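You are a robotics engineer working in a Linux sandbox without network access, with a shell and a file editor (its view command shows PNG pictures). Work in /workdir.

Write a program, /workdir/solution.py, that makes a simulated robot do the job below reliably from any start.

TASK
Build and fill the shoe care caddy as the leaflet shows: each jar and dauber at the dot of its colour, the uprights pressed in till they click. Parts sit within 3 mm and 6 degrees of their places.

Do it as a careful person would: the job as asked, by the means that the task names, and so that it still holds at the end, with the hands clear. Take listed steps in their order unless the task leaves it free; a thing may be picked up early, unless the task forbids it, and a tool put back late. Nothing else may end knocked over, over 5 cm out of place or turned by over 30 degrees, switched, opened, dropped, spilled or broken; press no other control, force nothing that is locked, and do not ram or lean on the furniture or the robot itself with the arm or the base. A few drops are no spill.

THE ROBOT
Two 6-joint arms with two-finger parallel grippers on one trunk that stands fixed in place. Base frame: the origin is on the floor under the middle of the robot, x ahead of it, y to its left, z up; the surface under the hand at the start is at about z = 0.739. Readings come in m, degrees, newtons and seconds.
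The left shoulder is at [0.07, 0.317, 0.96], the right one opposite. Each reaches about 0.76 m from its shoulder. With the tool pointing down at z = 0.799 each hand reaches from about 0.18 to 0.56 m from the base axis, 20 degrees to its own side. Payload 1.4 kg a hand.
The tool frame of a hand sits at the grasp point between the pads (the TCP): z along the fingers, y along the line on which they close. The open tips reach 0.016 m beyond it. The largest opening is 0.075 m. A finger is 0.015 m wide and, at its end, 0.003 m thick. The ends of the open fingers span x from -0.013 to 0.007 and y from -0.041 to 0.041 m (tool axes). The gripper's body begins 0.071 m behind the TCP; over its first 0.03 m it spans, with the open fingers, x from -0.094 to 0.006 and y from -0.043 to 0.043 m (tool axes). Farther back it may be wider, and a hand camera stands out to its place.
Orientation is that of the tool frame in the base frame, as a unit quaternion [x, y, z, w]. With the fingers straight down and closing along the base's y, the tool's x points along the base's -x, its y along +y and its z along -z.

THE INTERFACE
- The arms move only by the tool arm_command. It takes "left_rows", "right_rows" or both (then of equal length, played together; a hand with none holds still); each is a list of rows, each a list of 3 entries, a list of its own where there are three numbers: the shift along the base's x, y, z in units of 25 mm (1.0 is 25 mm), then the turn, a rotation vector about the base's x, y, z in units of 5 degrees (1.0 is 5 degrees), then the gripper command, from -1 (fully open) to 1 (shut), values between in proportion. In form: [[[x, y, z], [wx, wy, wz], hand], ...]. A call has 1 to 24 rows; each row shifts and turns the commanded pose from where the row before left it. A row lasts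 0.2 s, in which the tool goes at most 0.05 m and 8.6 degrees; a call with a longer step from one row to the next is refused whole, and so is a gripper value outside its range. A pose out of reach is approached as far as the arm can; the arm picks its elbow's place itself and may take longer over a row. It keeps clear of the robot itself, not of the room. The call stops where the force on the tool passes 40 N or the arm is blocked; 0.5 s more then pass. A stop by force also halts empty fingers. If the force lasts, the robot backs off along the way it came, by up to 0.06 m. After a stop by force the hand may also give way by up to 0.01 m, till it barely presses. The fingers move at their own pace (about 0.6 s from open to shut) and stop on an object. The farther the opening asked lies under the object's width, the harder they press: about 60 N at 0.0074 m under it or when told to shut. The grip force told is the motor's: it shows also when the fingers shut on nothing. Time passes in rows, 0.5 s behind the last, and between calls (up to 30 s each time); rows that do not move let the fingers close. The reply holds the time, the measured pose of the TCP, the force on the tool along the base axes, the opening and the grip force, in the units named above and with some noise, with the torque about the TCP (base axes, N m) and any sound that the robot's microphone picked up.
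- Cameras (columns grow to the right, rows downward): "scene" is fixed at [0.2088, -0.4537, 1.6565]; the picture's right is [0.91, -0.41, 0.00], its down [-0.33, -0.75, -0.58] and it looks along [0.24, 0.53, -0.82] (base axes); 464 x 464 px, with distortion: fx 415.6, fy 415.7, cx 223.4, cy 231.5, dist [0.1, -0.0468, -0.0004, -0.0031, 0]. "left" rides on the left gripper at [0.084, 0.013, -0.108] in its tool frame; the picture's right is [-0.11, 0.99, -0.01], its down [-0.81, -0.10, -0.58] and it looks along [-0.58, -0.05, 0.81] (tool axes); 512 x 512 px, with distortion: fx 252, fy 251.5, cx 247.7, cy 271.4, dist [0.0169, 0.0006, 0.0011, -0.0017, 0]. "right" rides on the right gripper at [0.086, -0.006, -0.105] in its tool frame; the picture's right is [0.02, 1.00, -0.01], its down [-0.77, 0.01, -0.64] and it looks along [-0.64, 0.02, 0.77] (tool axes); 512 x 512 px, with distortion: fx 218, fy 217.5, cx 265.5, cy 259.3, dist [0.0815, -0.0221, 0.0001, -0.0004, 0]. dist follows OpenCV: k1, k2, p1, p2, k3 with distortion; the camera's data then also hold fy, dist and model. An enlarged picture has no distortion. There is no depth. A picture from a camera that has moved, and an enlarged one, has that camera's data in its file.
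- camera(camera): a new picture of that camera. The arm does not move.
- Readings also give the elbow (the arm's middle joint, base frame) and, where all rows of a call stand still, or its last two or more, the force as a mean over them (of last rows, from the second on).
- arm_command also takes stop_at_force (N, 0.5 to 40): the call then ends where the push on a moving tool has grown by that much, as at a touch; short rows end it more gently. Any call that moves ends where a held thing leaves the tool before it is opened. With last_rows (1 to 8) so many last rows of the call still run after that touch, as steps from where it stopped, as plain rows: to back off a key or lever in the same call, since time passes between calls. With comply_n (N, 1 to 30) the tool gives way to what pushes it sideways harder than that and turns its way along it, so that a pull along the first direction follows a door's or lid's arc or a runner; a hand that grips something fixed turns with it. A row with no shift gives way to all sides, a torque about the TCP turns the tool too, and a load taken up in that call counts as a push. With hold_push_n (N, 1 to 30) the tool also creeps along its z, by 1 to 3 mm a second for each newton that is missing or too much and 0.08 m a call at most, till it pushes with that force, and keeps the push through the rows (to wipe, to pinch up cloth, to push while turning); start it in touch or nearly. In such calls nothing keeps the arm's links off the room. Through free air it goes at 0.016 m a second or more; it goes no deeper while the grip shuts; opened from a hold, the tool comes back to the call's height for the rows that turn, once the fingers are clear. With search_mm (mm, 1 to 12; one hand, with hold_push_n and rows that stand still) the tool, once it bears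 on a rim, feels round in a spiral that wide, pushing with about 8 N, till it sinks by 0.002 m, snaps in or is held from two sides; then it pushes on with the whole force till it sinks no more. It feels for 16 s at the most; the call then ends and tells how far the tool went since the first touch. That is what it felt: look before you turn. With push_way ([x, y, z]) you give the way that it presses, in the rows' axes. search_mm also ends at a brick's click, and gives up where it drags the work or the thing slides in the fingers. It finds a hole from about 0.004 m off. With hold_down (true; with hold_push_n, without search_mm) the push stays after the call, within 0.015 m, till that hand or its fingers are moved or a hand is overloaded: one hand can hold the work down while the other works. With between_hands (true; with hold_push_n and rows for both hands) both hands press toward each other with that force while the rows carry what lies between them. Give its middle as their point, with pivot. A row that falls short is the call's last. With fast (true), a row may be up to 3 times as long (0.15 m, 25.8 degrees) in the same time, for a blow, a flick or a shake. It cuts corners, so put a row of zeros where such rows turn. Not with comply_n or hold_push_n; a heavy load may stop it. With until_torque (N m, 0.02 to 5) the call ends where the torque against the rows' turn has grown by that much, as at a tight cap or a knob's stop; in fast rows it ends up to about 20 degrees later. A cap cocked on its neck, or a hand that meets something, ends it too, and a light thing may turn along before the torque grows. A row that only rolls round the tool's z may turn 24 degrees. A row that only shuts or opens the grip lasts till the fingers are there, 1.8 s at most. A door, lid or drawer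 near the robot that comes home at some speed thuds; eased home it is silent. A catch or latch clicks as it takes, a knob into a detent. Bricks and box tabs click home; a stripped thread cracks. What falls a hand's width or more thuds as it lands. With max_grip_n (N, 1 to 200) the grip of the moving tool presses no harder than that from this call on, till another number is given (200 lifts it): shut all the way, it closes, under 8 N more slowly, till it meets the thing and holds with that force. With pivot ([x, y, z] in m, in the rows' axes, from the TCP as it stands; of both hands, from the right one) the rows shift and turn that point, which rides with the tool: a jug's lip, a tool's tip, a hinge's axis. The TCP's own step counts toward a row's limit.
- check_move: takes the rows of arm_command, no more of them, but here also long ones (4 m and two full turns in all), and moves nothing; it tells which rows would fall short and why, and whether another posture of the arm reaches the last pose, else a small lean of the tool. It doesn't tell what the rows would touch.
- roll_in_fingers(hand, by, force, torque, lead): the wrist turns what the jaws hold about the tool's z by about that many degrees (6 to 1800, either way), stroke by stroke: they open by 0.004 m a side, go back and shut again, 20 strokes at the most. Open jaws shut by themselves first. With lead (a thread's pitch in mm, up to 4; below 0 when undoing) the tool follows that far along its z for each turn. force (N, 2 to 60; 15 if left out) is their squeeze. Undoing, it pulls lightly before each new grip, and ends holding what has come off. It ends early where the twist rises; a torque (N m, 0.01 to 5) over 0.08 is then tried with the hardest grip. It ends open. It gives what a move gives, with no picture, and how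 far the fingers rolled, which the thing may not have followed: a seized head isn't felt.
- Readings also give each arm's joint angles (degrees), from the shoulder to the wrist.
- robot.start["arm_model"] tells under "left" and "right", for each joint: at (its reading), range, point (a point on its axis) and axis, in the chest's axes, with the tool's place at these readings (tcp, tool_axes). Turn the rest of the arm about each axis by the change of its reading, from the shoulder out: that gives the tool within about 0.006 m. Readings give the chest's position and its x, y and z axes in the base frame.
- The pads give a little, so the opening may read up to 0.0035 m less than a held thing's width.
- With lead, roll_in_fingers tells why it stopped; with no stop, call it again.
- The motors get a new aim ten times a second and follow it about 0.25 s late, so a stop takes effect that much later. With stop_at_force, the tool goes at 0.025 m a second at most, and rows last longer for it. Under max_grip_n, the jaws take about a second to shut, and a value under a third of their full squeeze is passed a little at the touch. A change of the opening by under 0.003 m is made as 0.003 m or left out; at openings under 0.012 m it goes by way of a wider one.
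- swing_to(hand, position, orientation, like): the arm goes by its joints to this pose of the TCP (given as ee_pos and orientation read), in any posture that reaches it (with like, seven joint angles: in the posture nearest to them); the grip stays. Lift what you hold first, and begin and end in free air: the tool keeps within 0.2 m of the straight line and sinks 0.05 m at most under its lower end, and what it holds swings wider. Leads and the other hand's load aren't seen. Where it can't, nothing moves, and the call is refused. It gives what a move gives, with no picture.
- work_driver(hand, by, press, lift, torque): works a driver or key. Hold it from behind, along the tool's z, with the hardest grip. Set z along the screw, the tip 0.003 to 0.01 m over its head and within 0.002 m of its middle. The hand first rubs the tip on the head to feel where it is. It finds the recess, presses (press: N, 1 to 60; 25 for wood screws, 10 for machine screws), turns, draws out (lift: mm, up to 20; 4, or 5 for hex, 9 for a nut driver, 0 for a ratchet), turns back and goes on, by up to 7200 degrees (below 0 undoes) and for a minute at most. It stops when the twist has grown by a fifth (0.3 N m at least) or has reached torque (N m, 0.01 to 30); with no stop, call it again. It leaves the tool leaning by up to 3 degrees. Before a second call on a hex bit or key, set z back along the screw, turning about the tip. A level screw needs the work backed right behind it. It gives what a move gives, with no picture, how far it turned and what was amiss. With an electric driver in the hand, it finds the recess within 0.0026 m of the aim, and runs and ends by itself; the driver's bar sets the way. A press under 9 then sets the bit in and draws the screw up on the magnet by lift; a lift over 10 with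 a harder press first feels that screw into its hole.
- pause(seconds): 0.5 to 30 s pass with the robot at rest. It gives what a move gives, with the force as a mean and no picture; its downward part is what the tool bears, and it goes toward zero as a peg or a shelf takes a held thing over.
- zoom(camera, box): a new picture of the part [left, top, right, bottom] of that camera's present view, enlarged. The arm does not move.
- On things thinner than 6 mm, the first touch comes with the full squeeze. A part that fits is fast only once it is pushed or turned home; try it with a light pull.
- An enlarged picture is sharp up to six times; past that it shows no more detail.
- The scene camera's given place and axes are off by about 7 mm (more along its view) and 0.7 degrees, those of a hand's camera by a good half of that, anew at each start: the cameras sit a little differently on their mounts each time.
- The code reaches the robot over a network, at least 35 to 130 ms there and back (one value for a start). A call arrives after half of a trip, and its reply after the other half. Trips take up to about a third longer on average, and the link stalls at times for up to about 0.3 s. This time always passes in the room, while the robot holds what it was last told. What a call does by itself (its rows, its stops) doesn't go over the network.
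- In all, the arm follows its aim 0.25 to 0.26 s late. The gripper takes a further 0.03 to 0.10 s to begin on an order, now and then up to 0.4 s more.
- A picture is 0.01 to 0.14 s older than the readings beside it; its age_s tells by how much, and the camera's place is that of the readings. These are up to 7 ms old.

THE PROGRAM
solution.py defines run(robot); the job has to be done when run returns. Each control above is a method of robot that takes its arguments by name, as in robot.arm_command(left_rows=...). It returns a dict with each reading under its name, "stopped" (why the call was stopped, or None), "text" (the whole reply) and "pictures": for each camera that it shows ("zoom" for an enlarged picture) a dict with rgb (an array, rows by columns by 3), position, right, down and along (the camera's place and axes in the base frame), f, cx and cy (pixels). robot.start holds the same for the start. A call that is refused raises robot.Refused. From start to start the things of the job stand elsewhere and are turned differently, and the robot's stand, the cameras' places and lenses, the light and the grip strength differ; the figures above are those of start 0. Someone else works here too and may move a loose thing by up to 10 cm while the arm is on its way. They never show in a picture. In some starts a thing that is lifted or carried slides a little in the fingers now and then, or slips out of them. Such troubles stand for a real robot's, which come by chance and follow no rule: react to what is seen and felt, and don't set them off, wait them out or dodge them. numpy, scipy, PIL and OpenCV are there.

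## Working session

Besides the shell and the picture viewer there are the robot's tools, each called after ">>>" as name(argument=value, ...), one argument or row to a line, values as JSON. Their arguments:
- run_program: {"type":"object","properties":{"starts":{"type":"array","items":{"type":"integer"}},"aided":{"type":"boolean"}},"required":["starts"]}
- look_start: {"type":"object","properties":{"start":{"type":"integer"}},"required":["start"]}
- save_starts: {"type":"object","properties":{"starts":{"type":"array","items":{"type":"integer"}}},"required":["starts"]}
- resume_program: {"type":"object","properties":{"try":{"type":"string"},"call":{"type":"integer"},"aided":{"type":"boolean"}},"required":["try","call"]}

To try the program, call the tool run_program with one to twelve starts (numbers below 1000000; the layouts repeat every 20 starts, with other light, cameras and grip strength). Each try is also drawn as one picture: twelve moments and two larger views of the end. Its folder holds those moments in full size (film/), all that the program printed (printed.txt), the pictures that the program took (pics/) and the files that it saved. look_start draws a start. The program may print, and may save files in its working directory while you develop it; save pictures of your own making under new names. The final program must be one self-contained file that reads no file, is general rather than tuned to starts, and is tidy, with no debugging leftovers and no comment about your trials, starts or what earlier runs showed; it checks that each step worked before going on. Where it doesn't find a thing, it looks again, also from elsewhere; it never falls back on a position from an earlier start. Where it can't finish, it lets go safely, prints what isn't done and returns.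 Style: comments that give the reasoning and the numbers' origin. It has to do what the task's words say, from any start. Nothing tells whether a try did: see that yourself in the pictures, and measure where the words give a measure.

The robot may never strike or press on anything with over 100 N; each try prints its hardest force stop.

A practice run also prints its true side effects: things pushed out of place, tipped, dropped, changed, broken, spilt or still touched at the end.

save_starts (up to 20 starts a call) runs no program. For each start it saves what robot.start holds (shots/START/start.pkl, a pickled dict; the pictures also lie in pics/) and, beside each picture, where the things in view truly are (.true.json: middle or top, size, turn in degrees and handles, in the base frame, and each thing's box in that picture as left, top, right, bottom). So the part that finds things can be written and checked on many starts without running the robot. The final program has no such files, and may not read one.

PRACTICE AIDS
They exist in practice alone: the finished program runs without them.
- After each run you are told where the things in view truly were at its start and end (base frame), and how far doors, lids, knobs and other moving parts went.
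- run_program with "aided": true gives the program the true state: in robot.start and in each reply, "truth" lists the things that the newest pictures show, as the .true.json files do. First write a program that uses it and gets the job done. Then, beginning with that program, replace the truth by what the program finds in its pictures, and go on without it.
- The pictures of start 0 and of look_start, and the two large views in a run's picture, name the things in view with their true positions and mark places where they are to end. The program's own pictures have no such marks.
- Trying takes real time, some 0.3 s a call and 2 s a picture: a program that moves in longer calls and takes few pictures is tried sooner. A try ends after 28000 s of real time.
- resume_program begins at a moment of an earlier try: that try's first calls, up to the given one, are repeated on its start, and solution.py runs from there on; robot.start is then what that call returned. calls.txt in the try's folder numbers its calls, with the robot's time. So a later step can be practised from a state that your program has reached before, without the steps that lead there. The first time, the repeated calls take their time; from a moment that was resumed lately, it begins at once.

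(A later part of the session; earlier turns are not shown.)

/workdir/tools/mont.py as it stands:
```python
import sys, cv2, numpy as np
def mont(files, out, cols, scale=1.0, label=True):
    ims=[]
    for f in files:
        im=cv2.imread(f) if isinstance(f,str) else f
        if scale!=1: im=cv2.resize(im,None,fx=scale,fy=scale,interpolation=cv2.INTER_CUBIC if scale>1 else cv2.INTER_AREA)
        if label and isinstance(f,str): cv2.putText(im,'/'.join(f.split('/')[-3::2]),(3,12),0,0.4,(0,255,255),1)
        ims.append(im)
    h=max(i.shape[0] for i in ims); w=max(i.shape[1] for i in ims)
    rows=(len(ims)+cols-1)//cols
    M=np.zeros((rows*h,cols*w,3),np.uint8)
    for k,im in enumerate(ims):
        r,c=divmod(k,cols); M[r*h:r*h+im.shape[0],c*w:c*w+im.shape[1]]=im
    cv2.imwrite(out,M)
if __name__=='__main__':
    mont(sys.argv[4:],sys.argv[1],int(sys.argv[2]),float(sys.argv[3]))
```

View /workdir/tmp/a.png

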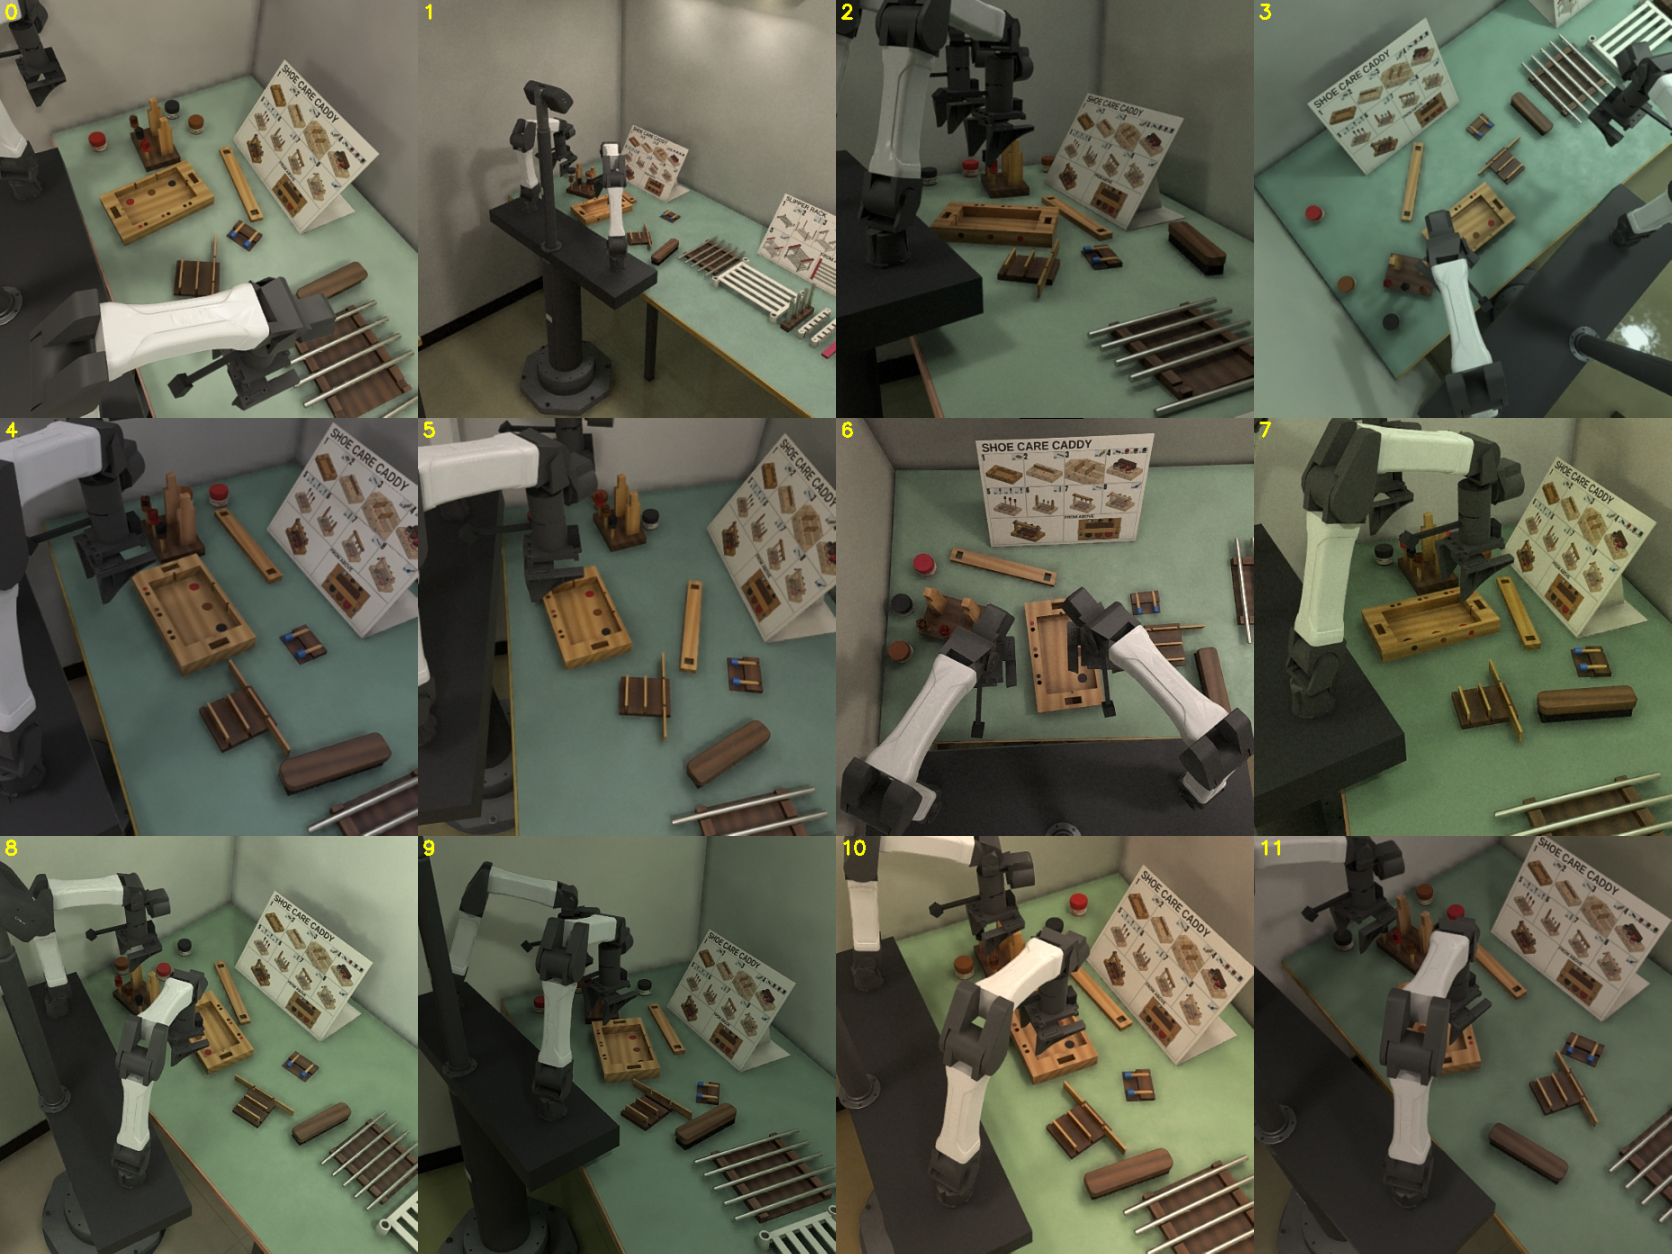

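View /workdir/tmp/b.png

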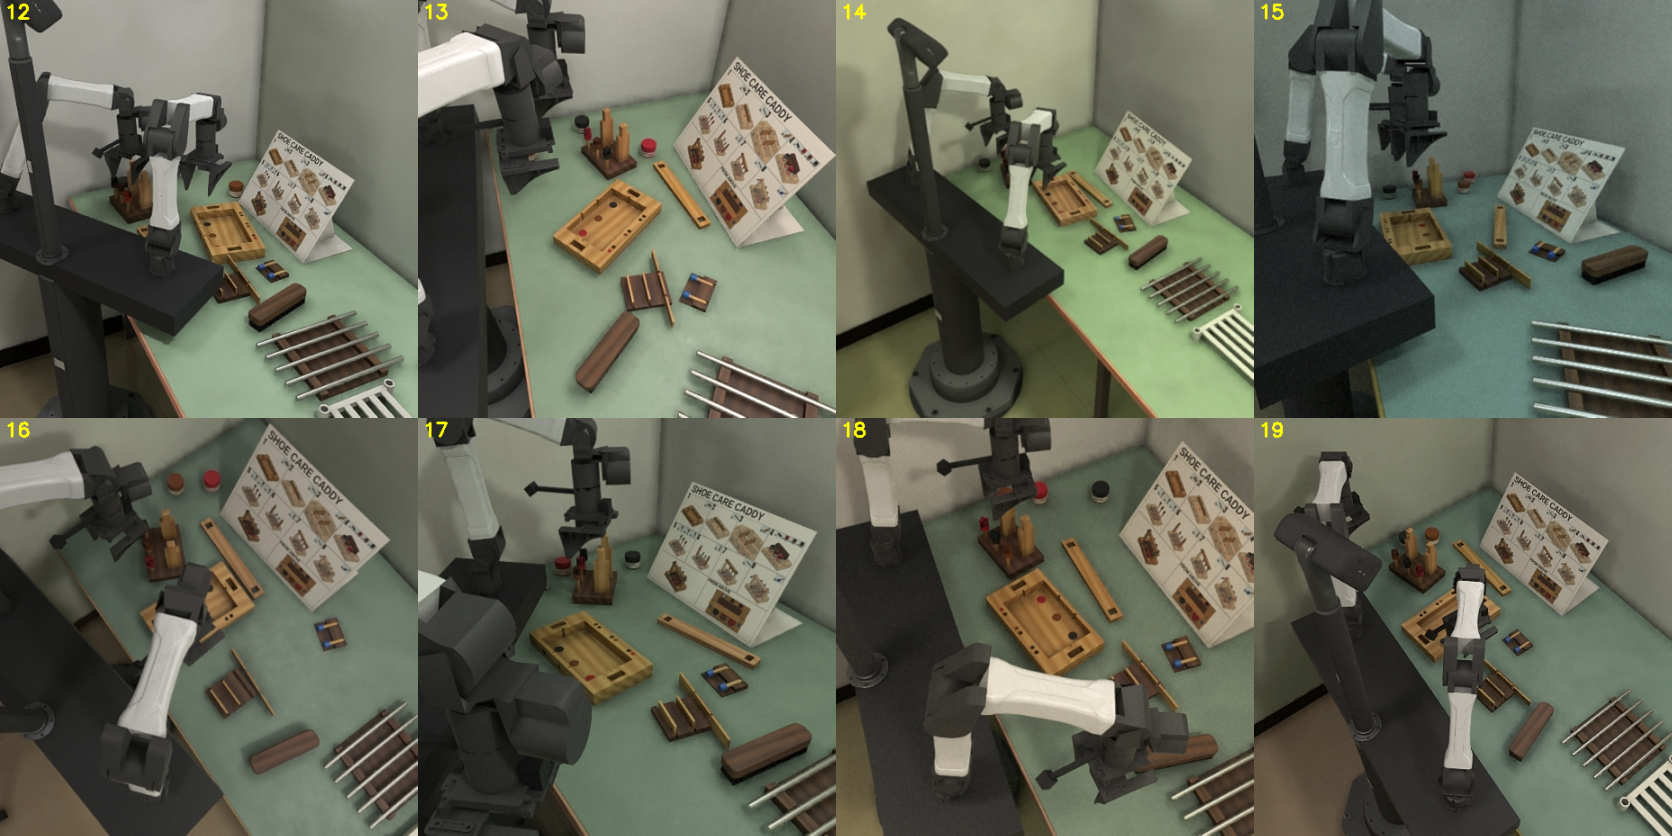

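```bash
cd /workdir; cat > tools/tr.py <<'EOF'
import json, pickle, numpy as np
def truth(s):
    T=[]
    for c in ['scene','left','right']:
        for t in json.load(open(f'/workdir/shots/{s}/pics/000_{c}.true.json'))['things']:
            if not any(t['name']==u['name'] and t['centre']==u['centre'] for u in T): T.append(t)
    return T
if __name__=='__main__':
    names=['caddy box','long divider','short divider','shine brush','handle bar','peg','upright','jar','dauber']
    for n in names:
        print(n)
        for s in range(20):
            L=[t for t in truth(s) if t['name'].endswith(n)]
            if not L: print('  ',s,'-'); continue
            print('  ',s,' | '.join('%d,%d y%d'%(t['centre'][0]*1000,t['centre'][1]*1000,t['yaw']) if n not in('jar','dauber') else '%s %d,%d'%(t['name'][:2],t['centre'][0]*1000,t['centre'][1]*1000) for t in L), [int(round(x*1000)) for x in L[0]['size']], L[0]['foot_top_z'][0] if n=='caddy box' else '')
EOF
python3 tools/tr.py
```

```text
caddy box
   0 378,208 y-174 [294, 171, 38] 0.739
   1 427,195 y-11 [275, 160, 36] 0.741
   2 398,-25 y-39 [285, 166, 37] 0.731
   3 417,-36 y-97 [267, 155, 35] 0.737
   4 462,-29 y89 [297, 173, 38] 0.735
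   5 354,17 y103 [266, 155, 34] 0.738
   6 396,-30 y5 [299, 174, 39] 0.734
   7 403,-56 y-7 [283, 165, 37] 0.739
   8 484,103 y-89 [279, 162, 36] 0.733
   9 448,-66 y64 [283, 165, 37] 0.734
   10 427,61 y86 [295, 172, 38] 0.736
   11 415,5 y-122 [276, 161, 36] 0.737
   12 457,-274 y-134 [299, 174, 39] 0.736
   13 465,-10 y-142 [260, 151, 34] 0.733
   14 513,-52 y-107 [274, 160, 36] 0.735
   15 305,-15 y75 [282, 164, 37] 0.731
   16 447,-40 y170 [288, 168, 37] 0.734
   17 318,213 y-44 [273, 159, 35] 0.735
   18 375,54 y106 [283, 165, 37] 0.73
   19 380,238 y9 [290, 169, 38] 0.741
long divider
   0 431,-74 y-118 [218, 5, 30] 
   1 418,-138 y-128 [203, 5, 28] 
   2 384,-280 y-133 [211, 5, 29] 
   3 507,-284 y-93 [197, 5, 27] 
   4 469,-313 y-90 [219, 5, 30] 
   5 508,-224 y-100 [196, 5, 27] 
   6 449,-309 y-89 [221, 5, 30] 
   7 407,-361 y-107 [209, 5, 28] 
   8 519,-183 y-63 [206, 5, 28] 
   9 391,-319 y-80 [209, 5, 29] 
   10 416,-226 y-79 [218, 5, 30] 
   11 525,-354 y-113 [204, 5, 28] 
   12 259,-445 y-127 [221, 5, 30] 
   13 541,-221 y-94 [192, 5, 26] 
   14 492,-324 y-93 [203, 5, 28] 
   15 425,-281 y-90 [209, 5, 28] 
   16 417,-296 y-102 [213, 5, 29] 
   17 581,70 y-61 [202, 5, 27] 
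   18 560,-173 y-78 [209, 5, 28] 
   19 396,-48 y-80 [214, 5, 29] 
short divider
   0 348,-50 y152 | 385,-69 y152 [5, 80, 30] 
   1 355,-89 y142 | 387,-114 y-39 [5, 75, 28] 
   2 325,-223 y137 | 355,-252 y137 [5, 78, 29] 
   3 431,-274 y177 | 469,-276 y177 [5, 73, 27] 
   4 384,-313 y-180 | 426,-313 y179 [5, 81, 30] 
   5 432,-212 y170 | 470,-218 y170 [5, 73, 27] 
   6 364,-311 y-179 | 406,-310 y-179 [5, 82, 30] 
   7 329,-337 y163 | 368,-349 y163 [5, 77, 28] 
   8 447,-219 y-153 | 483,-201 y-153 [5, 76, 28] 
   9 291,-336 y-170 | 331,-329 y-170 [5, 77, 29] 
   10 332,-242 y-169 | 374,-234 y-169 [5, 81, 30] 
   11 456,-314 y157 | 492,-330 y157 [5, 75, 28] 
   12 186,-400 y143 | 220,-426 y143 [5, 82, 30] 
   13 466,-216 y176 | 504,-219 y176 [5, 71, 26] 
   14 413,-330 y177 | 453,-331 y177 [5, 75, 28] 
   15 344,-281 y180 | 384,-281 y180 [5, 77, 28] 
   16 310,-271 y172 | 351,-277 y172 [5, 79, 29] 
   17 512,32 y-151 | 547,51 y-151 [5, 75, 27] 
   18 480,-189 y-168 | 520,-181 y11 [5, 77, 28] 
   19 314,-62 y-170 | 355,-55 y-171 [5, 79, 29] 
shine brush
   0 682,-233 y-178 [195, 49, 48] 
   1 380,-285 y9 [182, 46, 45] 
   2 702,-375 y-109 [188, 47, 46] 
   3 530,-473 y-5 [177, 44, 43] 
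   4 525,-475 y171 [196, 49, 48] 
   5 603,-363 y25 [176, 44, 43] 
   6 291,-418 y-175 [198, 49, 48] 
   7 529,-457 y156 [187, 47, 46] 
   8 617,-339 y4 [184, 46, 45] 
   9 409,-479 y0 [187, 47, 46] 
   10 414,-382 y-5 [195, 49, 48] 
   11 318,-387 y-78 [183, 46, 45] 
   12 197,-588 y-17 [198, 49, 48] 
   13 389,-342 y-140 [172, 43, 42] 
   14 521,-492 y1 [182, 45, 44] 
   15 652,-437 y-6 [187, 47, 46] 
   16 346,-480 y-20 [191, 48, 47] 
   17 695,-32 y35 [181, 45, 44] 
   18 523,-368 y-8 [187, 47, 46] 
   19 363,-229 y22 [192, 48, 47] 
handle bar
   0 641,178 y-98 [303, 38, 17] 
   1 626,277 y81 [283, 36, 16] 
   2 601,-61 y-94 [293, 37, 16] 
   3 659,-19 y126 [274, 35, 15] 
   4 699,125 y88 [305, 38, 17] 
   5 613,-35 y-106 [273, 34, 15] 
   6 655,125 y-107 [307, 39, 17] 
   7 611,-111 y-111 [291, 37, 16] 
   8 631,229 y-99 [287, 36, 16] 
   9 638,-42 y-112 [291, 37, 16] 
   10 606,124 y-83 [303, 38, 17] 
   11 661,64 y-97 [284, 36, 16] 
   12 256,-149 y59 [308, 39, 17] 
   13 685,62 y100 [267, 34, 15] 
   14 650,-59 y-99 [282, 36, 16] 
   15 577,-87 y-129 [290, 37, 16] 
   16 641,14 y80 [296, 37, 17] 
   17 589,320 y-34 [281, 35, 16] 
   18 545,151 y94 [291, 37, 16] 
   19 599,386 y-87 [298, 38, 17] 
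peg
   0 550,19 y-63 | 572,-24 y-63 [17, 60, 17] 
   1 635,-59 y-86 | 639,-108 y-86 [16, 56, 16] 
   2 524,-255 y-107 | 508,-307 y-107 [16, 58, 16] 
   3 628,-297 y-90 | 628,-348 y-90 [15, 55, 15] 
   4 641,-196 y-91 | 640,-246 y-91 [17, 61, 17] 
   5 698,-161 y-103 | 687,-210 y-103 [15, 54, 15] 
   6 528,-249 y-87 | 530,-295 y-87 [17, 61, 17] 
   7 651,-323 y-119 | 625,-371 y-117 [16, 58, 16] 
   8 667,-111 y-69 | 687,-161 y-69 [16, 57, 16] 
   9 539,-350 y-137 | 502,-386 y-137 [16, 58, 16] 
   10 569,-167 y-113 | 550,-212 y-113 [17, 60, 17] 
   11 619,-270 y-72 | 635,-321 y-72 [16, 57, 16] 
   12 370,-471 y-119 | 345,-515 y-119 [17, 61, 17] 
   13 637,-226 y-130 | 604,-265 y-130 [15, 53, 15] 
   14 606,-288 y-120 | 579,-334 y-120 [16, 56, 16] 
   15 573,-264 y-73 | 586,-308 y-73 [16, 58, 16] 
   16 691,-331 y-118 | 667,-376 y-118 [17, 59, 17] 
   17 614,199 y-57 | 641,158 y-57 [16, 56, 16] 
   18 663,-115 y-92 | 661,-165 y-92 [16, 58, 16] 
   19 516,77 y-86 | 520,29 y-86 [17, 59, 17] 
upright
   0 476,472 y-89 | 474,377 y-90 [17, 42, 159] 
   1 500,457 y108 | 527,372 y-73 [16, 40, 148] 
   2 597,283 y74 | 571,194 y74 [16, 41, 154] 
   3 489,207 y32 | 416,161 y32 [15, 38, 144] 
   4 562,277 y86 | 556,181 y86 [17, 43, 160] 
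   5 494,382 y104 | 515,298 y104 [15, 38, 143] 
   6 539,298 y72 | 509,206 y72 [17, 43, 161] 
   7 535,196 y83 | 523,105 y86 [16, 41, 152] 
   8 345,379 y106 | 370,292 y106 [16, 40, 150] 
   9 577,206 y58 | 528,129 y58 [16, 41, 153] 
   10 453,361 y87 | 448,266 y87 [17, 42, 159] 
   11 564,302 y-90 | 567,212 y92 [16, 40, 149] 
   12 482,123 y-121 | 435,39 y61 [17, 43, 161] 
   13 527,299 y111 | 557,220 y111 [15, 37, 140] 
   14 523,247 y62 | 482,168 y62 [16, 39, 148] 
   15 527,283 y72 | 499,196 y72 [16, 41, 152] 
   16 547,190 y56 | 496,112 y56 [17, 41, 155] 
   17 296,573 y94 | 301,485 y96 [16, 39, 147] 
   18 386,370 y105 | 410,282 y105 [16, 41, 153] 
   19 407,544 y106 | 433,453 y106 [17, 42, 156] 
jar
   0 bl 569,565 | br 615,459 | re 282,511 [53, 53, 48] 
   1 bl 558,591 | br 610,493 | re 364,578 [49, 49, 45] 
   2 bl 383,399 | br 769,323 | re 527,410 [51, 51, 46] 
   3 bl 382,341 | br 561,359 | re 801,280 [48, 48, 43] 
   4 bl 413,395 | br 628,360 | re 724,326 [53, 53, 48] 
   5 bl 576,350 | br 440,462 | re 248,389 [48, 48, 43] 
   6 bl 551,402 | br 420,404 | re 664,343 [54, 54, 48] 
   7 bl 437,280 | br 665,134 | re 622,262 [51, 51, 46] 
   8 bl 571,481 | br 334,491 | re 454,402 [50, 50, 45] 
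   9 bl 732,191 | br 546,349 | re 368,306 [51, 51, 46] 
   10 bl 611,367 | br 317,336 | re 723,429 [53, 53, 48] 
   11 bl 420,396 | br 705,373 | re 712,248 [50, 50, 45] 
   12 bl 527,206 | br 724,-167 | re 749,71 [54, 54, 48] 
   13 bl 471,414 | br 290,316 | re 647,252 [47, 47, 42] 
   14 bl 416,352 | br 698,314 | re 549,352 [49, 49, 44] 
   15 bl 375,354 | br 653,250 | re 745,349 [51, 51, 46] 
   16 bl 464,345 | br 682,308 | re 772,239 [52, 52, 47] 
   17 bl 361,689 | re 158,616 [49, 49, 44] 
   18 bl 686,425 | br 418,494 | re 516,484 [51, 51, 46] 
   19 bl 433,633 | br 522,597 | re 264,601 [52, 52, 47] 
dauber
   0 bl 406,426 | br 407,484 | re 405,368 [26, 26, 104] 
   1 bl 453,395 | br 436,446 | re 469,343 [25, 25, 97] 
   2 bl 536,311 | br 520,257 | re 504,203 [26, 26, 100] 
   3 bl 419,237 | br 374,208 | re 464,265 [24, 24, 94] 
   4 bl 486,175 | br 493,292 | re 490,233 [27, 27, 105] 
   5 bl 457,274 | br 444,325 | re 431,376 [24, 24, 94] 
   6 bl 440,217 | br 477,330 | re 458,274 [27, 27, 105] 
   7 bl 463,159 | br 456,103 | re 470,214 [25, 25, 100] 
   8 bl 310,265 | br 295,318 | re 280,371 [25, 25, 98] 
   9 bl 467,155 | br 497,203 | re 527,250 [25, 25, 100] 
   10 bl 385,376 | br 378,259 | re 382,318 [27, 27, 104] 
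   11 bl 499,309 | br 503,200 | re 501,254 [25, 25, 97] 
   12 bl 426,167 | br 397,115 | re 368,63 [27, 27, 105] 
   13 bl 504,190 | br 486,238 | re 467,286 [23, 23, 92] 
   14 bl 421,190 | br 471,286 | re 446,238 [25, 25, 97] 
   15 bl 450,260 | br 433,207 | re 467,313 [25, 25, 100] 
   16 bl 497,236 | br 466,188 | re 434,141 [26, 26, 102] 
   17 bl 232,579 | br 238,471 | re 235,525 [25, 25, 96] 
   18 bl 334,309 | br 348,255 | re 319,363 [25, 25, 100] 
   19 bl 355,480 | br 339,535 | re 371,425 [26, 26, 102] 
```

```bash
cd /workdir; cat > solution.py <<'EOF'
import numpy as np, time, os, sys
from scipy.spatial.transform import Rotation as Rot
def run(robot):
    print(os.getcwd(), os.cpu_count(), sys.version)
    def show(r,h,tag):
        print(tag,'t',r['time'],r[h+'_ee_pos'],r[h+'_orientation'],r[h+'_wrist_force'],r[h+'_joint angles'],r['stopped'],list(r['pictures'].keys()))
    t=time.time()
    r=robot.arm_command(left_rows=[[[0,0,0],[0,0,0],-1]])
    print(time.time()-t); print(r['text']); print({k:v for k,v in r.items() if k not in('pictures','text','truth')})
    for i in range(3):
        r=robot.arm_command(left_rows=[[[0,0,0],[0,0,0],-1]]); show(r,'left','zero')
    for ax in range(3):
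      for sg in (1,-1):
        for i in range(10):
            d=[0,0,0]; d[ax]=sg*0.04
            r=robot.arm_command(left_rows=[[d,[0,0,0],-1]]); show(r,'left','ax%d %d'%(ax,sg))
    print(time.time()-t)
    r=robot.arm_command(left_rows=[[[-0.3,1.2,0.3],[0,0,0],-1]]*12,right_rows=[[[-0.3,-1.5,0.3],[0,0,0],-1]]*12); show(r,'left','big'); show(r,'right','big')
    print(time.time()-t)
    r=robot.check_move(left_rows=[[[30,0,0],[0,0,0],-1]]); print({k:v for k,v in r.items() if k not in('pictures','truth')})
    r=robot.camera(camera='scene'); print(r['text'])
    print(time.time()-t)
    for x,y in [(205,195),(235,195),(205,255),(235,255),(320,180),(300,215),(345,205),(85,165),(125,130),(185,135)]:
        r=robot.zoom(camera='scene',box=[x,y,x+77,y+77])
    print(time.time()-t)
EOF
```

```text
(no output)
```

>>> run_program(
  starts=[6],
  aided=true,
)

```text
start 6: the program ran to its end; ended at 53 s after 77 calls; force stops 0; side effects: none; picture: runs/003_start6/film.png
truly, at the start (base frame, m): caddy box middle [0.396, -0.03, 0.754], turned 5.0 degrees; long divider middle [0.449, -0.309, 0.755], turned -89.0 degrees; short divider middle [0.364, -0.311, 0.755], turned -179.0 degrees; short divider middle [0.406, -0.31, 0.755], turned -179.0 degrees; shine brush middle [0.291, -0.418, 0.759], turned -175.0 degrees; handle bar middle [0.655, 0.125, 0.743], turned -107.0 degrees; black cream jar middle [0.551, 0.402, 0.759], turned -56.0 degrees; black cream dauber middle [0.44, 0.217, 0.792], turned -101.0 degrees; brown cream jar middle [0.42, 0.404, 0.759], turned 45.0 degrees; brown cream dauber middle [0.477, 0.33, 0.792], turned 144.0 degrees; red cream jar middle [0.664, 0.343, 0.759], turned -175.0 degrees; red cream dauber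 middle [0.458, 0.274, 0.792], turned 125.0 degrees; peg middle [0.528, -0.249, 0.747], turned -87.0 degrees; peg middle [0.53, -0.295, 0.747], turned -87.0 degrees; upright middle [0.539, 0.298, 0.82], turned 72.0 degrees; upright middle [0.509, 0.206, 0.82], turned 72.0 degrees
truly, at the end (base frame, m): caddy box middle [0.396, -0.03, 0.754], turned 5.0 degrees; long divider middle [0.449, -0.309, 0.755], turned -89.0 degrees; short divider middle [0.364, -0.311, 0.755], turned -179.0 degrees; short divider middle [0.406, -0.31, 0.755], turned -179.0 degrees; shine brush middle [0.291, -0.418, 0.759], turned -175.0 degrees; handle bar middle [0.655, 0.125, 0.743], turned -107.0 degrees; black cream jar middle [0.551, 0.402, 0.759], turned -56.0 degrees; black cream dauber middle [0.44, 0.217, 0.792], turned -101.0 degrees; brown cream jar middle [0.42, 0.404, 0.759], turned 45.0 degrees; brown cream dauber middle [0.477, 0.33, 0.792], turned 144.0 degrees; red cream jar middle [0.664, 0.343, 0.759], turned -175.0 degrees; red cream dauber middle [0.458, 0.274, 0.792], turned 125.0 degrees; peg middle [0.528, -0.249, 0.747], turned -87.0 degrees; peg middle [0.53, -0.295, 0.747], turned -87.0 degrees; upright middle [0.539, 0.298, 0.82], turned 72.0 degrees; upright middle [0.509, 0.206, 0.82], turned 72.0 degrees
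] [0.0, 1.0, 0.003, -0.001] [0.1, 1.0, -1.1] [28.2, 10.9, 0.0, 94.3, 75.0, 90.2, 28.2] None []
ax2 1 t 42.1 [0.2997, 0.1488, 0.9725] [0.0, 1.0, 0.003, -0.001] [-0.5, 0.3, -0.7] [28.2, 10.9, 0.0, 94.3, 75.0, 90.3, 28.2] None []
ax2 -1 t 42.9 [0.3, 0.1491, 0.9725] [0.0, 1.0, 0.003, -0.001] [-0.6, 0.3, -0.5] [28.1, 11.0, 0.0, 94.3, 75.0, 90.3, 28.1] None []
ax2 -1 t 43.6 [0.2998, 0.1486, 0.9725] [0.0, 1.0, 0.003, 0.0] [-0.1, 0.1, 0.5] [28.2, 10.9, 0.0, 94.3, 74.9, 90.3, 28.2] None []
ax2 -1 t 44.4 [0.2999, 0.1488, 0.9725] [0.0, 1.0, 0.003, 0.0] [-0.2, -0.4, 0.1] [28.2, 10.9, 0.0, 94.3, 74.9, 90.3, 28.2] None []
ax2 -1 t 45.2 [0.3005, 0.1491, 0.9722] [-0.001, 1.0, 0.003, 0.0] [-0.3, -0.7, 0.9] [28.1, 11.0, 0.0, 94.4, 74.8, 90.3, 28.2] None []
ax2 -1 t 46.0 [0.3005, 0.1485, 0.9714] [0.0, 1.0, 0.002, 0.001] [1.2, -1.5, 1.4] [28.1, 10.9, 0.0, 94.5, 74.5, 90.3, 28.2] None []
ax2 -1 t 46.8 [0.3001, 0.148, 0.9702] [0.0, 1.0, 0.002, 0.001] [-0.2, -0.4, 1.4] [28.3, 10.9, 0.0, 94.8, 74.3, 90.3, 28.3] None []
ax2 -1 t 47.5 [0.3002, 0.1479, 0.9698] [0.0, 1.0, 0.002, 0.001] [0.4, -0.6, 0.7] [28.3, 10.9, 0.0, 94.9, 74.1, 90.2, 28.3] None []
ax2 -1 t 48.3 [0.3003, 0.1479, 0.9679] [0.0, 1.0, 0.002, 0.002] [0.1, 0.6, 0.9] [28.3, 10.9, 0.0, 95.3, 73.7, 90.2, 28.3] None []
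ax2 -1 t 49.1 [0.3003, 0.1478, 0.9663] [0.0, 1.0, 0.002, 0.002] [1.6, -0.1, 0.6] [28.3, 10.9, 0.0, 95.6, 73.3, 90.2, 28.3] None []
ax2 -1 t 49.9 [0.3002, 0.1487, 0.9654] [-0.001, 1.0, 0.002, 0.001] [1.2, 0.6, 0.6] [28.1, 10.9, 0.0, 95.9, 73.2, 90.2, 28.2] None []
20.315114498138428
big t 52.5 [0.2346, 0.4026, 1.0304] [0.011, 1.0, 0.001, -0.003] [-0.5, -1.6, 0.9] [-24.8, -5.6, 0.0, 98.5, 87.3, 90.3, -26.1] stopped in row 11 (left hand): the arm was blocked (forearm on something outside); the commanded pose is now the measured one []
big t 52.5 [0.2558, -0.414, 1.0278] [-0.003, 1.0, -0.011, -0.002] [2.2, -0.5, 0.8] [-24.6, -1.0, 0.0, 94.7, 85.9, 91.1, -25.0] stopped in row 11 (left hand): the arm was blocked (forearm on something outside); the commanded pose is now the measured one []
21.37131690979004
{'stopped': None, 'text': 'left hand would fall short: row 1 (row 1: joint 4 at its end (1 is at the shoulder); short by 0.663 m and 0.0 degrees; no clear posture reaches the last pose from here)', 'left hand would fall short': 'row 1 (row 1: joint 4 at its end (1 is at the shoulder); short by 0.663 m and 0.0 degrees; no clear posture reaches the last pose from here)'}
taken
21.858515977859497
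24.317670822143555
```

```bash
cd /workdir; cat runs/*_start6/printed.txt; head -5 runs/*_start6/calls.txt
```

```text
/workdir/runs/003_start6 2 3.13.15 (main, Aug  5 2026, 12:25:43) [GCC 15.3.0]
0.31099843978881836
time: 0.8
left_ee_pos: [0.2996, 0.1478, 0.9646]
left_orientation: [0.0, 1.0, 0.003, 0.0]
left_wrist_force: [0.4, 0.0, 0.4]
left_mean force: [0.29, -0.14, 0.28]
left_moment: [-0.01, 0.03, 0.02]
left_grip_width: 0.075
left_grip_force: 0.1
left_joint angles: [28.3, 11.0, 0.0, 96.0, 73.1, 90.2, 28.3]
left_elbow: [0.1219, 0.267, 1.2191]
right_ee_pos: [0.3219, -0.0875, 0.9637]
right_orientation: [-0.003, 1.0, -0.002, 0.0]
right_wrist_force: [-1.3, -0.6, -0.2]
right_mean force: [0.03, 0.14, -0.36]
right_moment: [-0.01, 0.0, 0.02]
right_grip_width: 0.075
right_grip_force: 0.0
right_joint angles: [34.9, 22.5, 0.0, 81.3, 76.4, 90.2, 34.6]
right_elbow: [0.159, -0.2311, 1.2038]
left joints allow a turn about the tool's z of: [150.0, -90.0]
chest position: [0.0, 0.0, 0.9599]
chest axes: [[1.0, 0.0, 0.0], [0.0, 1.0, 0.0], [0.0, 0.0, 1.0]]
{'stopped': None, 'time': 0.8, 'left_ee_pos': [0.2996, 0.1478, 0.9646], 'left_orientation': [0.0, 1.0, 0.003, 0.0], 'left_wrist_force': [0.4, 0.0, 0.4], 'left_mean force': [0.29, -0.14, 0.28], 'left_moment': [-0.01, 0.03, 0.02], 'left_grip_width': 0.075, 'left_grip_force': 0.1, 'left_joint angles': [28.3, 11.0, 0.0, 96.0, 73.1, 90.2, 28.3], 'left_elbow': [0.1219, 0.267, 1.2191], 'right_ee_pos': [0.3219, -0.0875, 0.9637], 'right_orientation': [-0.003, 1.0, -0.002, 0.0], 'right_wrist_force': [-1.3, -0.6, -0.2], 'right_mean force': [0.03, 0.14, -0.36], 'right_moment': [-0.01, 0.0, 0.02], 'right_grip_width': 0.075, 'right_grip_force': 0.0, 'right_joint angles': [34.9, 22.5, 0.0, 81.3, 76.4, 90.2, 34.6], 'right_elbow': [0.159, -0.2311, 1.2038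], "left joints allow a turn about the tool's z of": [150.0, -90.0], 'chest position': [0.0, 0.0, 0.9599], 'chest axes': [[1.0, 0.0, 0.0], [0.0, 1.0, 0.0], [0.0, 0.0, 1.0]]}
zero t 1.6 [0.2996, 0.1478, 0.9646] [0.0, 1.0, 0.003, 0.0] [0.5, 0.7, 0.2] [28.3, 11.0, 0.0, 96.0, 73.1, 90.2, 28.3] None []
zero t 2.3 [0.2996, 0.1478, 0.9646] [0.0, 1.0, 0.003, 0.0] [0.3, 0.2, 0.0] [28.3, 11.0, 0.0, 96.0, 73.1, 90.2, 28.3] None []
zero t 3.1 [0.2996, 0.1478, 0.9646] [0.0, 1.0, 0.003, 0.0] [0.1, 0.0, 0.0] [28.3, 11.0, 0.0, 96.0, 73.1, 90.2, 28.3] None []
ax0 1 t 3.9 [0.2997, 0.148, 0.9646] [0.0, 1.0, 0.003, 0.0] [-0.7, 0.7, 0.3] [28.3, 11.1, 0.0, 95.9, 73.1, 90.2, 28.3] None []
ax0 1 t 4.7 [0.3003, 0.1485, 0.9637] [0.0, 1.0, 0.003, -0.001] [-1.5, 1.1, 0.1] [28.2, 11.2, 0.0, 95.9, 73.1, 90.3, 28.2] None []
ax0 1 t 5.4 [0.3005, 0.1485, 0.964] [0.0, 1.0, 0.003, 0.0] [-1.3, 0.8, -0.4] [28.2, 11.2, 0.0, 95.9, 73.1, 90.3, 28.2] None []
ax0 1 t 6.2 [0.303, 0.1474, 0.9653] [0.0, 1.0, 0.002, 0.001] [-3.9, 1.5, -1.3] [28.1, 11.6, 0.0, 95.1, 73.3, 90.3, 28.1] None []
ax0 1 t 7.0 [0.3045, 0.1471, 0.965] [0.0, 1.0, 0.002, 0.002] [-0.1, -2.0, 1.4] [28.1, 11.9, 0.0, 94.8, 73.2, 90.3, 28.0] None []
ax0 1 t 7.8 [0.3055, 0.1475, 0.9652] [0.0, 1.0, 0.002, 0.001] [-0.3, -0.3, -0.3] [27.9, 12.1, 0.0, 94.5, 73.4, 90.3, 27.9] None []
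ax0 1 t 8.6 [0.3056, 0.1474, 0.9647] [0.0, 1.0, 0.003, 0.001] [-2.7, 0.8, 0.2] [27.9, 12.2, 0.0, 94.5, 73.3, 90.3, 27.9] None []
ax0 1 t 9.3 [0.306, 0.1472, 0.9647] [0.0, 1.0, 0.003, 0.001] [-0.8, 1.3, -0.2] [27.9, 12.3, 0.0, 94.4, 73.4, 90.3, 27.9] None []
ax0 1 t 10.1 [0.3081, 0.1475, 0.9646] [0.0, 1.0, 0.002, 0.001] [-1.3, 0.0, 0.9] [27.7, 12.6, 0.0, 94.0, 73.4, 90.3, 27.7] None []
ax0 1 t 10.9 [0.3083, 0.1477, 0.964] [0.001, 1.0, 0.003, 0.0] [1.3, -0.3, 0.5] [27.6, 12.7, 0.0, 94.1, 73.3, 90.3, 27.6] None []
ax0 -1 t 11.7 [0.308, 0.1474, 0.964] [0.001, 1.0, 0.003, 0.0] [-0.3, -0.4, -0.1] [27.7, 12.7, 0.0, 94.1, 73.4, 90.3, 27.6] None []
ax0 -1 t 12.4 [0.3082, 0.1476, 0.964] [0.001, 1.0, 0.003, 0.0] [0.5, -0.2, 0.1] [27.7, 12.7, 0.0, 94.1, 73.3, 90.3, 27.6] None []
ax0 -1 t 13.2 [0.3074, 0.148, 0.9635] [0.001, 1.0, 0.003, -0.001] [1.6, 0.1, 0.4] [27.7, 12.7, 0.0, 94.2, 73.3, 90.3, 27.6] None []
ax0 -1 t 14.0 [0.3062, 0.1481, 0.9637] [0.002, 1.0, 0.003, -0.001] [0.9, -1.0, 0.9] [27.8, 12.5, 0.0, 94.5, 73.3, 90.3, 27.6] None []
ax0 -1 t 14.8 [0.3055, 0.1477, 0.9638] [0.001, 1.0, 0.003, -0.001] [0.7, -0.4, -0.2] [27.9, 12.3, 0.0, 94.6, 73.3, 90.3, 27.8] None []
ax0 -1 t 15.6 [0.3047, 0.148, 0.964] [0.001, 1.0, 0.003, -0.001] [1.5, 0.1, 0.5] [27.9, 12.1, 0.0, 94.8, 73.3, 90.3, 27.8] None []
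ax0 -1 t 16.3 [0.3035, 0.1477, 0.9631] [0.001, 1.0, 0.003, -0.002] [2.2, 0.1, 0.8] [28.0, 12.0, 0.0, 95.1, 73.2, 90.3, 27.9] None []
ax0 -1 t 17.1 [0.3024, 0.148, 0.9641] [0.0, 1.0, 0.003, -0.001] [2.4, -1.4, 1.3] [28.1, 11.7, 0.0, 95.3, 73.3, 90.3, 28.1] None []
ax0 -1 t 17.9 [0.3013, 0.1469, 0.9642] [0.001, 1.0, 0.003, -0.001] [1.9, -0.2, 0.4] [28.3, 11.6, 0.0, 95.4, 73.3, 90.3, 28.2] None []
ax0 -1 t 18.7 [0.3009, 0.1473, 0.9633] [0.001, 1.0, 0.003, -0.002] [0.7, 0.1, -0.1] [28.3, 11.6, 0.0, 95.6, 73.2, 90.2, 28.3] None []
ax1 1 t 19.4 [0.3009, 0.1483, 0.9638] [-0.001, 1.0, 0.003, -0.002] [0.9, -1.1, 0.3] [28.1, 11.4, 0.0, 95.7, 73.2, 90.2, 28.2] None []
ax1 1 t 20.2 [0.3002, 0.1494, 0.9629] [-0.001, 1.0, 0.003, -0.003] [-1.1, -0.6, -0.6] [28.0, 11.3, 0.0, 96.1, 73.0, 90.3, 28.2] None []
ax1 1 t 21.0 [0.2999, 0.1493, 0.9634] [0.0, 1.0, 0.003, -0.002] [-0.6, -0.7, 0.2] [28.1, 11.2, 0.0, 96.1, 73.1, 90.3, 28.1] None []
ax1 1 t 21.8 [0.3002, 0.1501, 0.9635] [0.0, 1.0, 0.003, -0.001] [1.0, -0.3, 0.4] [27.9, 11.1, 0.0, 96.2, 73.0, 90.3, 27.9] None []
ax1 1 t 22.5 [0.2997, 0.1504, 0.964] [0.001, 1.0, 0.002, -0.001] [3.7, -1.0, 0.7] [27.9, 10.9, 0.0, 96.3, 73.1, 90.3, 27.8] None []
ax1 1 t 23.3 [0.2996, 0.1519, 0.9639] [0.001, 1.0, 0.004, -0.001] [2.7, -1.4, 1.3] [27.8, 10.8, 0.0, 96.4, 73.0, 90.3, 27.6] None []
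ax1 1 t 24.1 [0.2996, 0.1537, 0.9642] [0.001, 1.0, 0.003, -0.001] [-0.5, 0.1, -0.6] [27.4, 10.6, 0.0, 96.7, 73.0, 90.3, 27.4] None []
ax1 1 t 24.9 [0.3002, 0.1548, 0.9642] [0.0, 1.0, 0.003, -0.001] [0.7, -0.8, 0.9] [27.2, 10.5, 0.0, 96.7, 73.0, 90.3, 27.2] None []
ax1 1 t 25.6 [0.3001, 0.1563, 0.9646] [0.0, 1.0, 0.003, 0.0] [2.3, -1.5, 1.0] [27.0, 10.3, 0.0, 96.8, 73.0, 90.3, 27.0] None []
ax1 1 t 26.4 [0.3004, 0.1571, 0.9642] [0.0, 1.0, 0.003, -0.001] [-0.3, -0.9, -0.1] [26.8, 10.4, 0.0, 96.9, 73.0, 90.3, 26.8] None []
ax1 -1 t 27.2 [0.3, 0.1567, 0.9643] [0.001, 1.0, 0.003, -0.001] [0.8, -1.0, -0.5] [26.9, 10.3, 0.0, 96.9, 73.0, 90.3, 26.8] None []
ax1 -1 t 28.0 [0.3001, 0.1562, 0.9643] [0.002, 1.0, 0.003, 0.0] [1.5, -0.1, 0.7] [27.0, 10.4, 0.0, 96.9, 73.0, 90.3, 26.9] None []
ax1 -1 t 28.8 [0.2999, 0.1559, 0.9643] [0.002, 1.0, 0.003, 0.0] [0.6, -0.1, -0.3] [27.1, 10.4, 0.0, 96.9, 73.0, 90.3, 26.9] None []
ax1 -1 t 29.6 [0.2997, 0.1551, 0.9647] [0.001, 1.0, 0.003, -0.001] [-3.3, 2.8, -1.4] [27.2, 10.4, 0.0, 96.7, 73.1, 90.3, 27.1] None []
ax1 -1 t 30.4 [0.3, 0.154, 0.9645] [0.001, 1.0, 0.002, 0.001] [0.4, 0.7, -0.2] [27.3, 10.4, 0.0, 96.6, 73.0, 90.3, 27.2] None []
ax1 -1 t 31.2 [0.2998, 0.1537, 0.9645] [0.001, 1.0, 0.002, 0.001] [-0.5, 0.7, 0.9] [27.5, 10.4, 0.0, 96.7, 73.0, 90.3, 27.4] None []
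ax1 -1 t 32.0 [0.2989, 0.1514, 0.9646] [0.001, 1.0, 0.002, 0.001] [0.3, 0.4, 0.4] [27.8, 10.4, 0.0, 96.7, 73.0, 90.3, 27.7] None []
ax1 -1 t 32.8 [0.2989, 0.1514, 0.9646] [0.001, 1.0, 0.002, 0.001] [-0.1, -0.2, 0.2] [27.8, 10.4, 0.0, 96.7, 73.0, 90.3, 27.7] None []
ax1 -1 t 33.5 [0.2988, 0.1506, 0.9647] [0.001, 1.0, 0.002, 0.0] [-0.7, 0.2, -0.5] [28.0, 10.6, 0.0, 96.4, 73.1, 90.3, 27.9] None []
ax1 -1 t 34.3 [0.2995, 0.1498, 0.9646] [0.001, 1.0, 0.002, 0.001] [-1.3, 0.1, -1.0] [28.0, 10.7, 0.0, 96.3, 73.1, 90.3, 28.0] None []
ax2 1 t 35.1 [0.2996, 0.1499, 0.9646] [0.001, 1.0, 0.002, 0.001] [-1.2, 1.0, -0.5] [28.0, 10.7, 0.0, 96.3, 73.1, 90.3, 28.0] None []
ax2 1 t 35.9 [0.2991, 0.1491, 0.9656] [0.001, 1.0, 0.002, 0.001] [-0.7, 1.4, -1.5] [28.2, 10.7, 0.0, 96.1, 73.2, 90.2, 28.1] None []
ax2 1 t 36.6 [0.2992, 0.1492, 0.967] [0.001, 1.0, 0.002, 0.001] [-1.4, 1.8, -0.5] [28.2, 10.7, 0.0, 95.7, 73.6, 90.2, 28.1] None []
ax2 1 t 37.4 [0.2999, 0.149, 0.9687] [0.0, 1.0, 0.002, 0.001] [-1.8, 1.4, -1.3] [28.1, 10.8, 0.0, 95.3, 73.9, 90.3, 28.1] None []
ax2 1 t 38.2 [0.2998, 0.1489, 0.9695] [0.001, 1.0, 0.002, 0.002] [-0.4, 0.6, -0.4] [28.2, 10.8, 0.0, 95.1, 74.0, 90.3, 28.1] None []
ax2 1 t 39.0 [0.3, 0.1488, 0.9701] [0.001, 1.0, 0.002, 0.002] [-1.0, 1.2, -0.9] [28.2, 10.8, 0.0, 94.9, 74.2, 90.2, 28.1] None []
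ax2 1 t 39.8 [0.3006, 0.1484, 0.9715] [0.0, 1.0, 0.002, 0.001] [-2.4, 1.3, -1.9] [28.2, 11.0, 0.0, 94.4, 74.6, 90.2, 28.1] None []
ax2 1 t 40.5 [0.2995, 0.1482, 0.9719] [0.001, 1.0, 0.002, 0.0] [-1.2, 1.0, -1.0] [28.3, 10.9, 0.0, 94.4, 74.8, 90.2, 28.2] None []
ax2 1 t 41.3 [0.2996, 0.1489, 0.9725] [0.0, 1.0, 0.003, -0.001] [0.1, 1.0, -1.1] [28.2, 10.9, 0.0, 94.3, 75.0, 90.2, 28.2] None []
ax2 1 t 42.1 [0.2997, 0.1488, 0.9725] [0.0, 1.0, 0.003, -0.001] [-0.5, 0.3, -0.7] [28.2, 10.9, 0.0, 94.3, 75.0, 90.3, 28.2] None []
ax2 -1 t 42.9 [0.3, 0.1491, 0.9725] [0.0, 1.0, 0.003, -0.001] [-0.6, 0.3, -0.5] [28.1, 11.0, 0.0, 94.3, 75.0, 90.3, 28.1] None []
ax2 -1 t 43.6 [0.2998, 0.1486, 0.9725] [0.0, 1.0, 0.003, 0.0] [-0.1, 0.1, 0.5] [28.2, 10.9, 0.0, 94.3, 74.9, 90.3, 28.2] None []
ax2 -1 t 44.4 [0.2999, 0.1488, 0.9725] [0.0, 1.0, 0.003, 0.0] [-0.2, -0.4, 0.1] [28.2, 10.9, 0.0, 94.3, 74.9, 90.3, 28.2] None []
ax2 -1 t 45.2 [0.3005, 0.1491, 0.9722] [-0.001, 1.0, 0.003, 0.0] [-0.3, -0.7, 0.9] [28.1, 11.0, 0.0, 94.4, 74.8, 90.3, 28.2] None []
ax2 -1 t 46.0 [0.3005, 0.1485, 0.9714] [0.0, 1.0, 0.002, 0.001] [1.2, -1.5, 1.4] [28.1, 10.9, 0.0, 94.5, 74.5, 90.3, 28.2] None []
ax2 -1 t 46.8 [0.3001, 0.148, 0.9702] [0.0, 1.0, 0.002, 0.001] [-0.2, -0.4, 1.4] [28.3, 10.9, 0.0, 94.8, 74.3, 90.3, 28.3] None []
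ax2 -1 t 47.5 [0.3002, 0.1479, 0.9698] [0.0, 1.0, 0.002, 0.001] [0.4, -0.6, 0.7] [28.3, 10.9, 0.0, 94.9, 74.1, 90.2, 28.3] None []
ax2 -1 t 48.3 [0.3003, 0.1479, 0.9679] [0.0, 1.0, 0.002, 0.002] [0.1, 0.6, 0.9] [28.3, 10.9, 0.0, 95.3, 73.7, 90.2, 28.3] None []
ax2 -1 t 49.1 [0.3003, 0.1478, 0.9663] [0.0, 1.0, 0.002, 0.002] [1.6, -0.1, 0.6] [28.3, 10.9, 0.0, 95.6, 73.3, 90.2, 28.3] None []
ax2 -1 t 49.9 [0.3002, 0.1487, 0.9654] [-0.001, 1.0, 0.002, 0.001] [1.2, 0.6, 0.6] [28.1, 10.9, 0.0, 95.9, 73.2, 90.2, 28.2] None []
20.315114498138428
big t 52.5 [0.2346, 0.4026, 1.0304] [0.011, 1.0, 0.001, -0.003] [-0.5, -1.6, 0.9] [-24.8, -5.6, 0.0, 98.5, 87.3, 90.3, -26.1] stopped in row 11 (left hand): the arm was blocked (forearm on something outside); the commanded pose is now the measured one []
big t 52.5 [0.2558, -0.414, 1.0278] [-0.003, 1.0, -0.011, -0.002] [2.2, -0.5, 0.8] [-24.6, -1.0, 0.0, 94.7, 85.9, 91.1, -25.0] stopped in row 11 (left hand): the arm was blocked (forearm on something outside); the commanded pose is now the measured one []
21.37131690979004
{'stopped': None, 'text': 'left hand would fall short: row 1 (row 1: joint 4 at its end (1 is at the shoulder); short by 0.663 m and 0.0 degrees; no clear posture reaches the last pose from here)', 'left hand would fall short': 'row 1 (row 1: joint 4 at its end (1 is at the shoulder); short by 0.663 m and 0.0 degrees; no clear posture reaches the last pose from here)'}
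taken
21.858515977859497
24.317670822143555
1 0.8 s arm_command
2 1.6 s arm_command
3 2.3 s arm_command
4 3.1 s arm_command
5 3.9 s arm_command
```

```bash
cd /workdir; ls runs/003_start6/pics | grep png | tr '\n' ' '; python3 tools/mont.py tmp/a.png 4 0.9 runs/003_start6/pics/0[6-9]*.png
```

```text
000_left.png 000_right.png 000_scene.png 076_scene.png 077_zoom.png 078_zoom.png 079_zoom.png 080_zoom.png 081_zoom.png 082_zoom.png 083_zoom.png 084_zoom.png 085_zoom.png 086_zoom.png 
```

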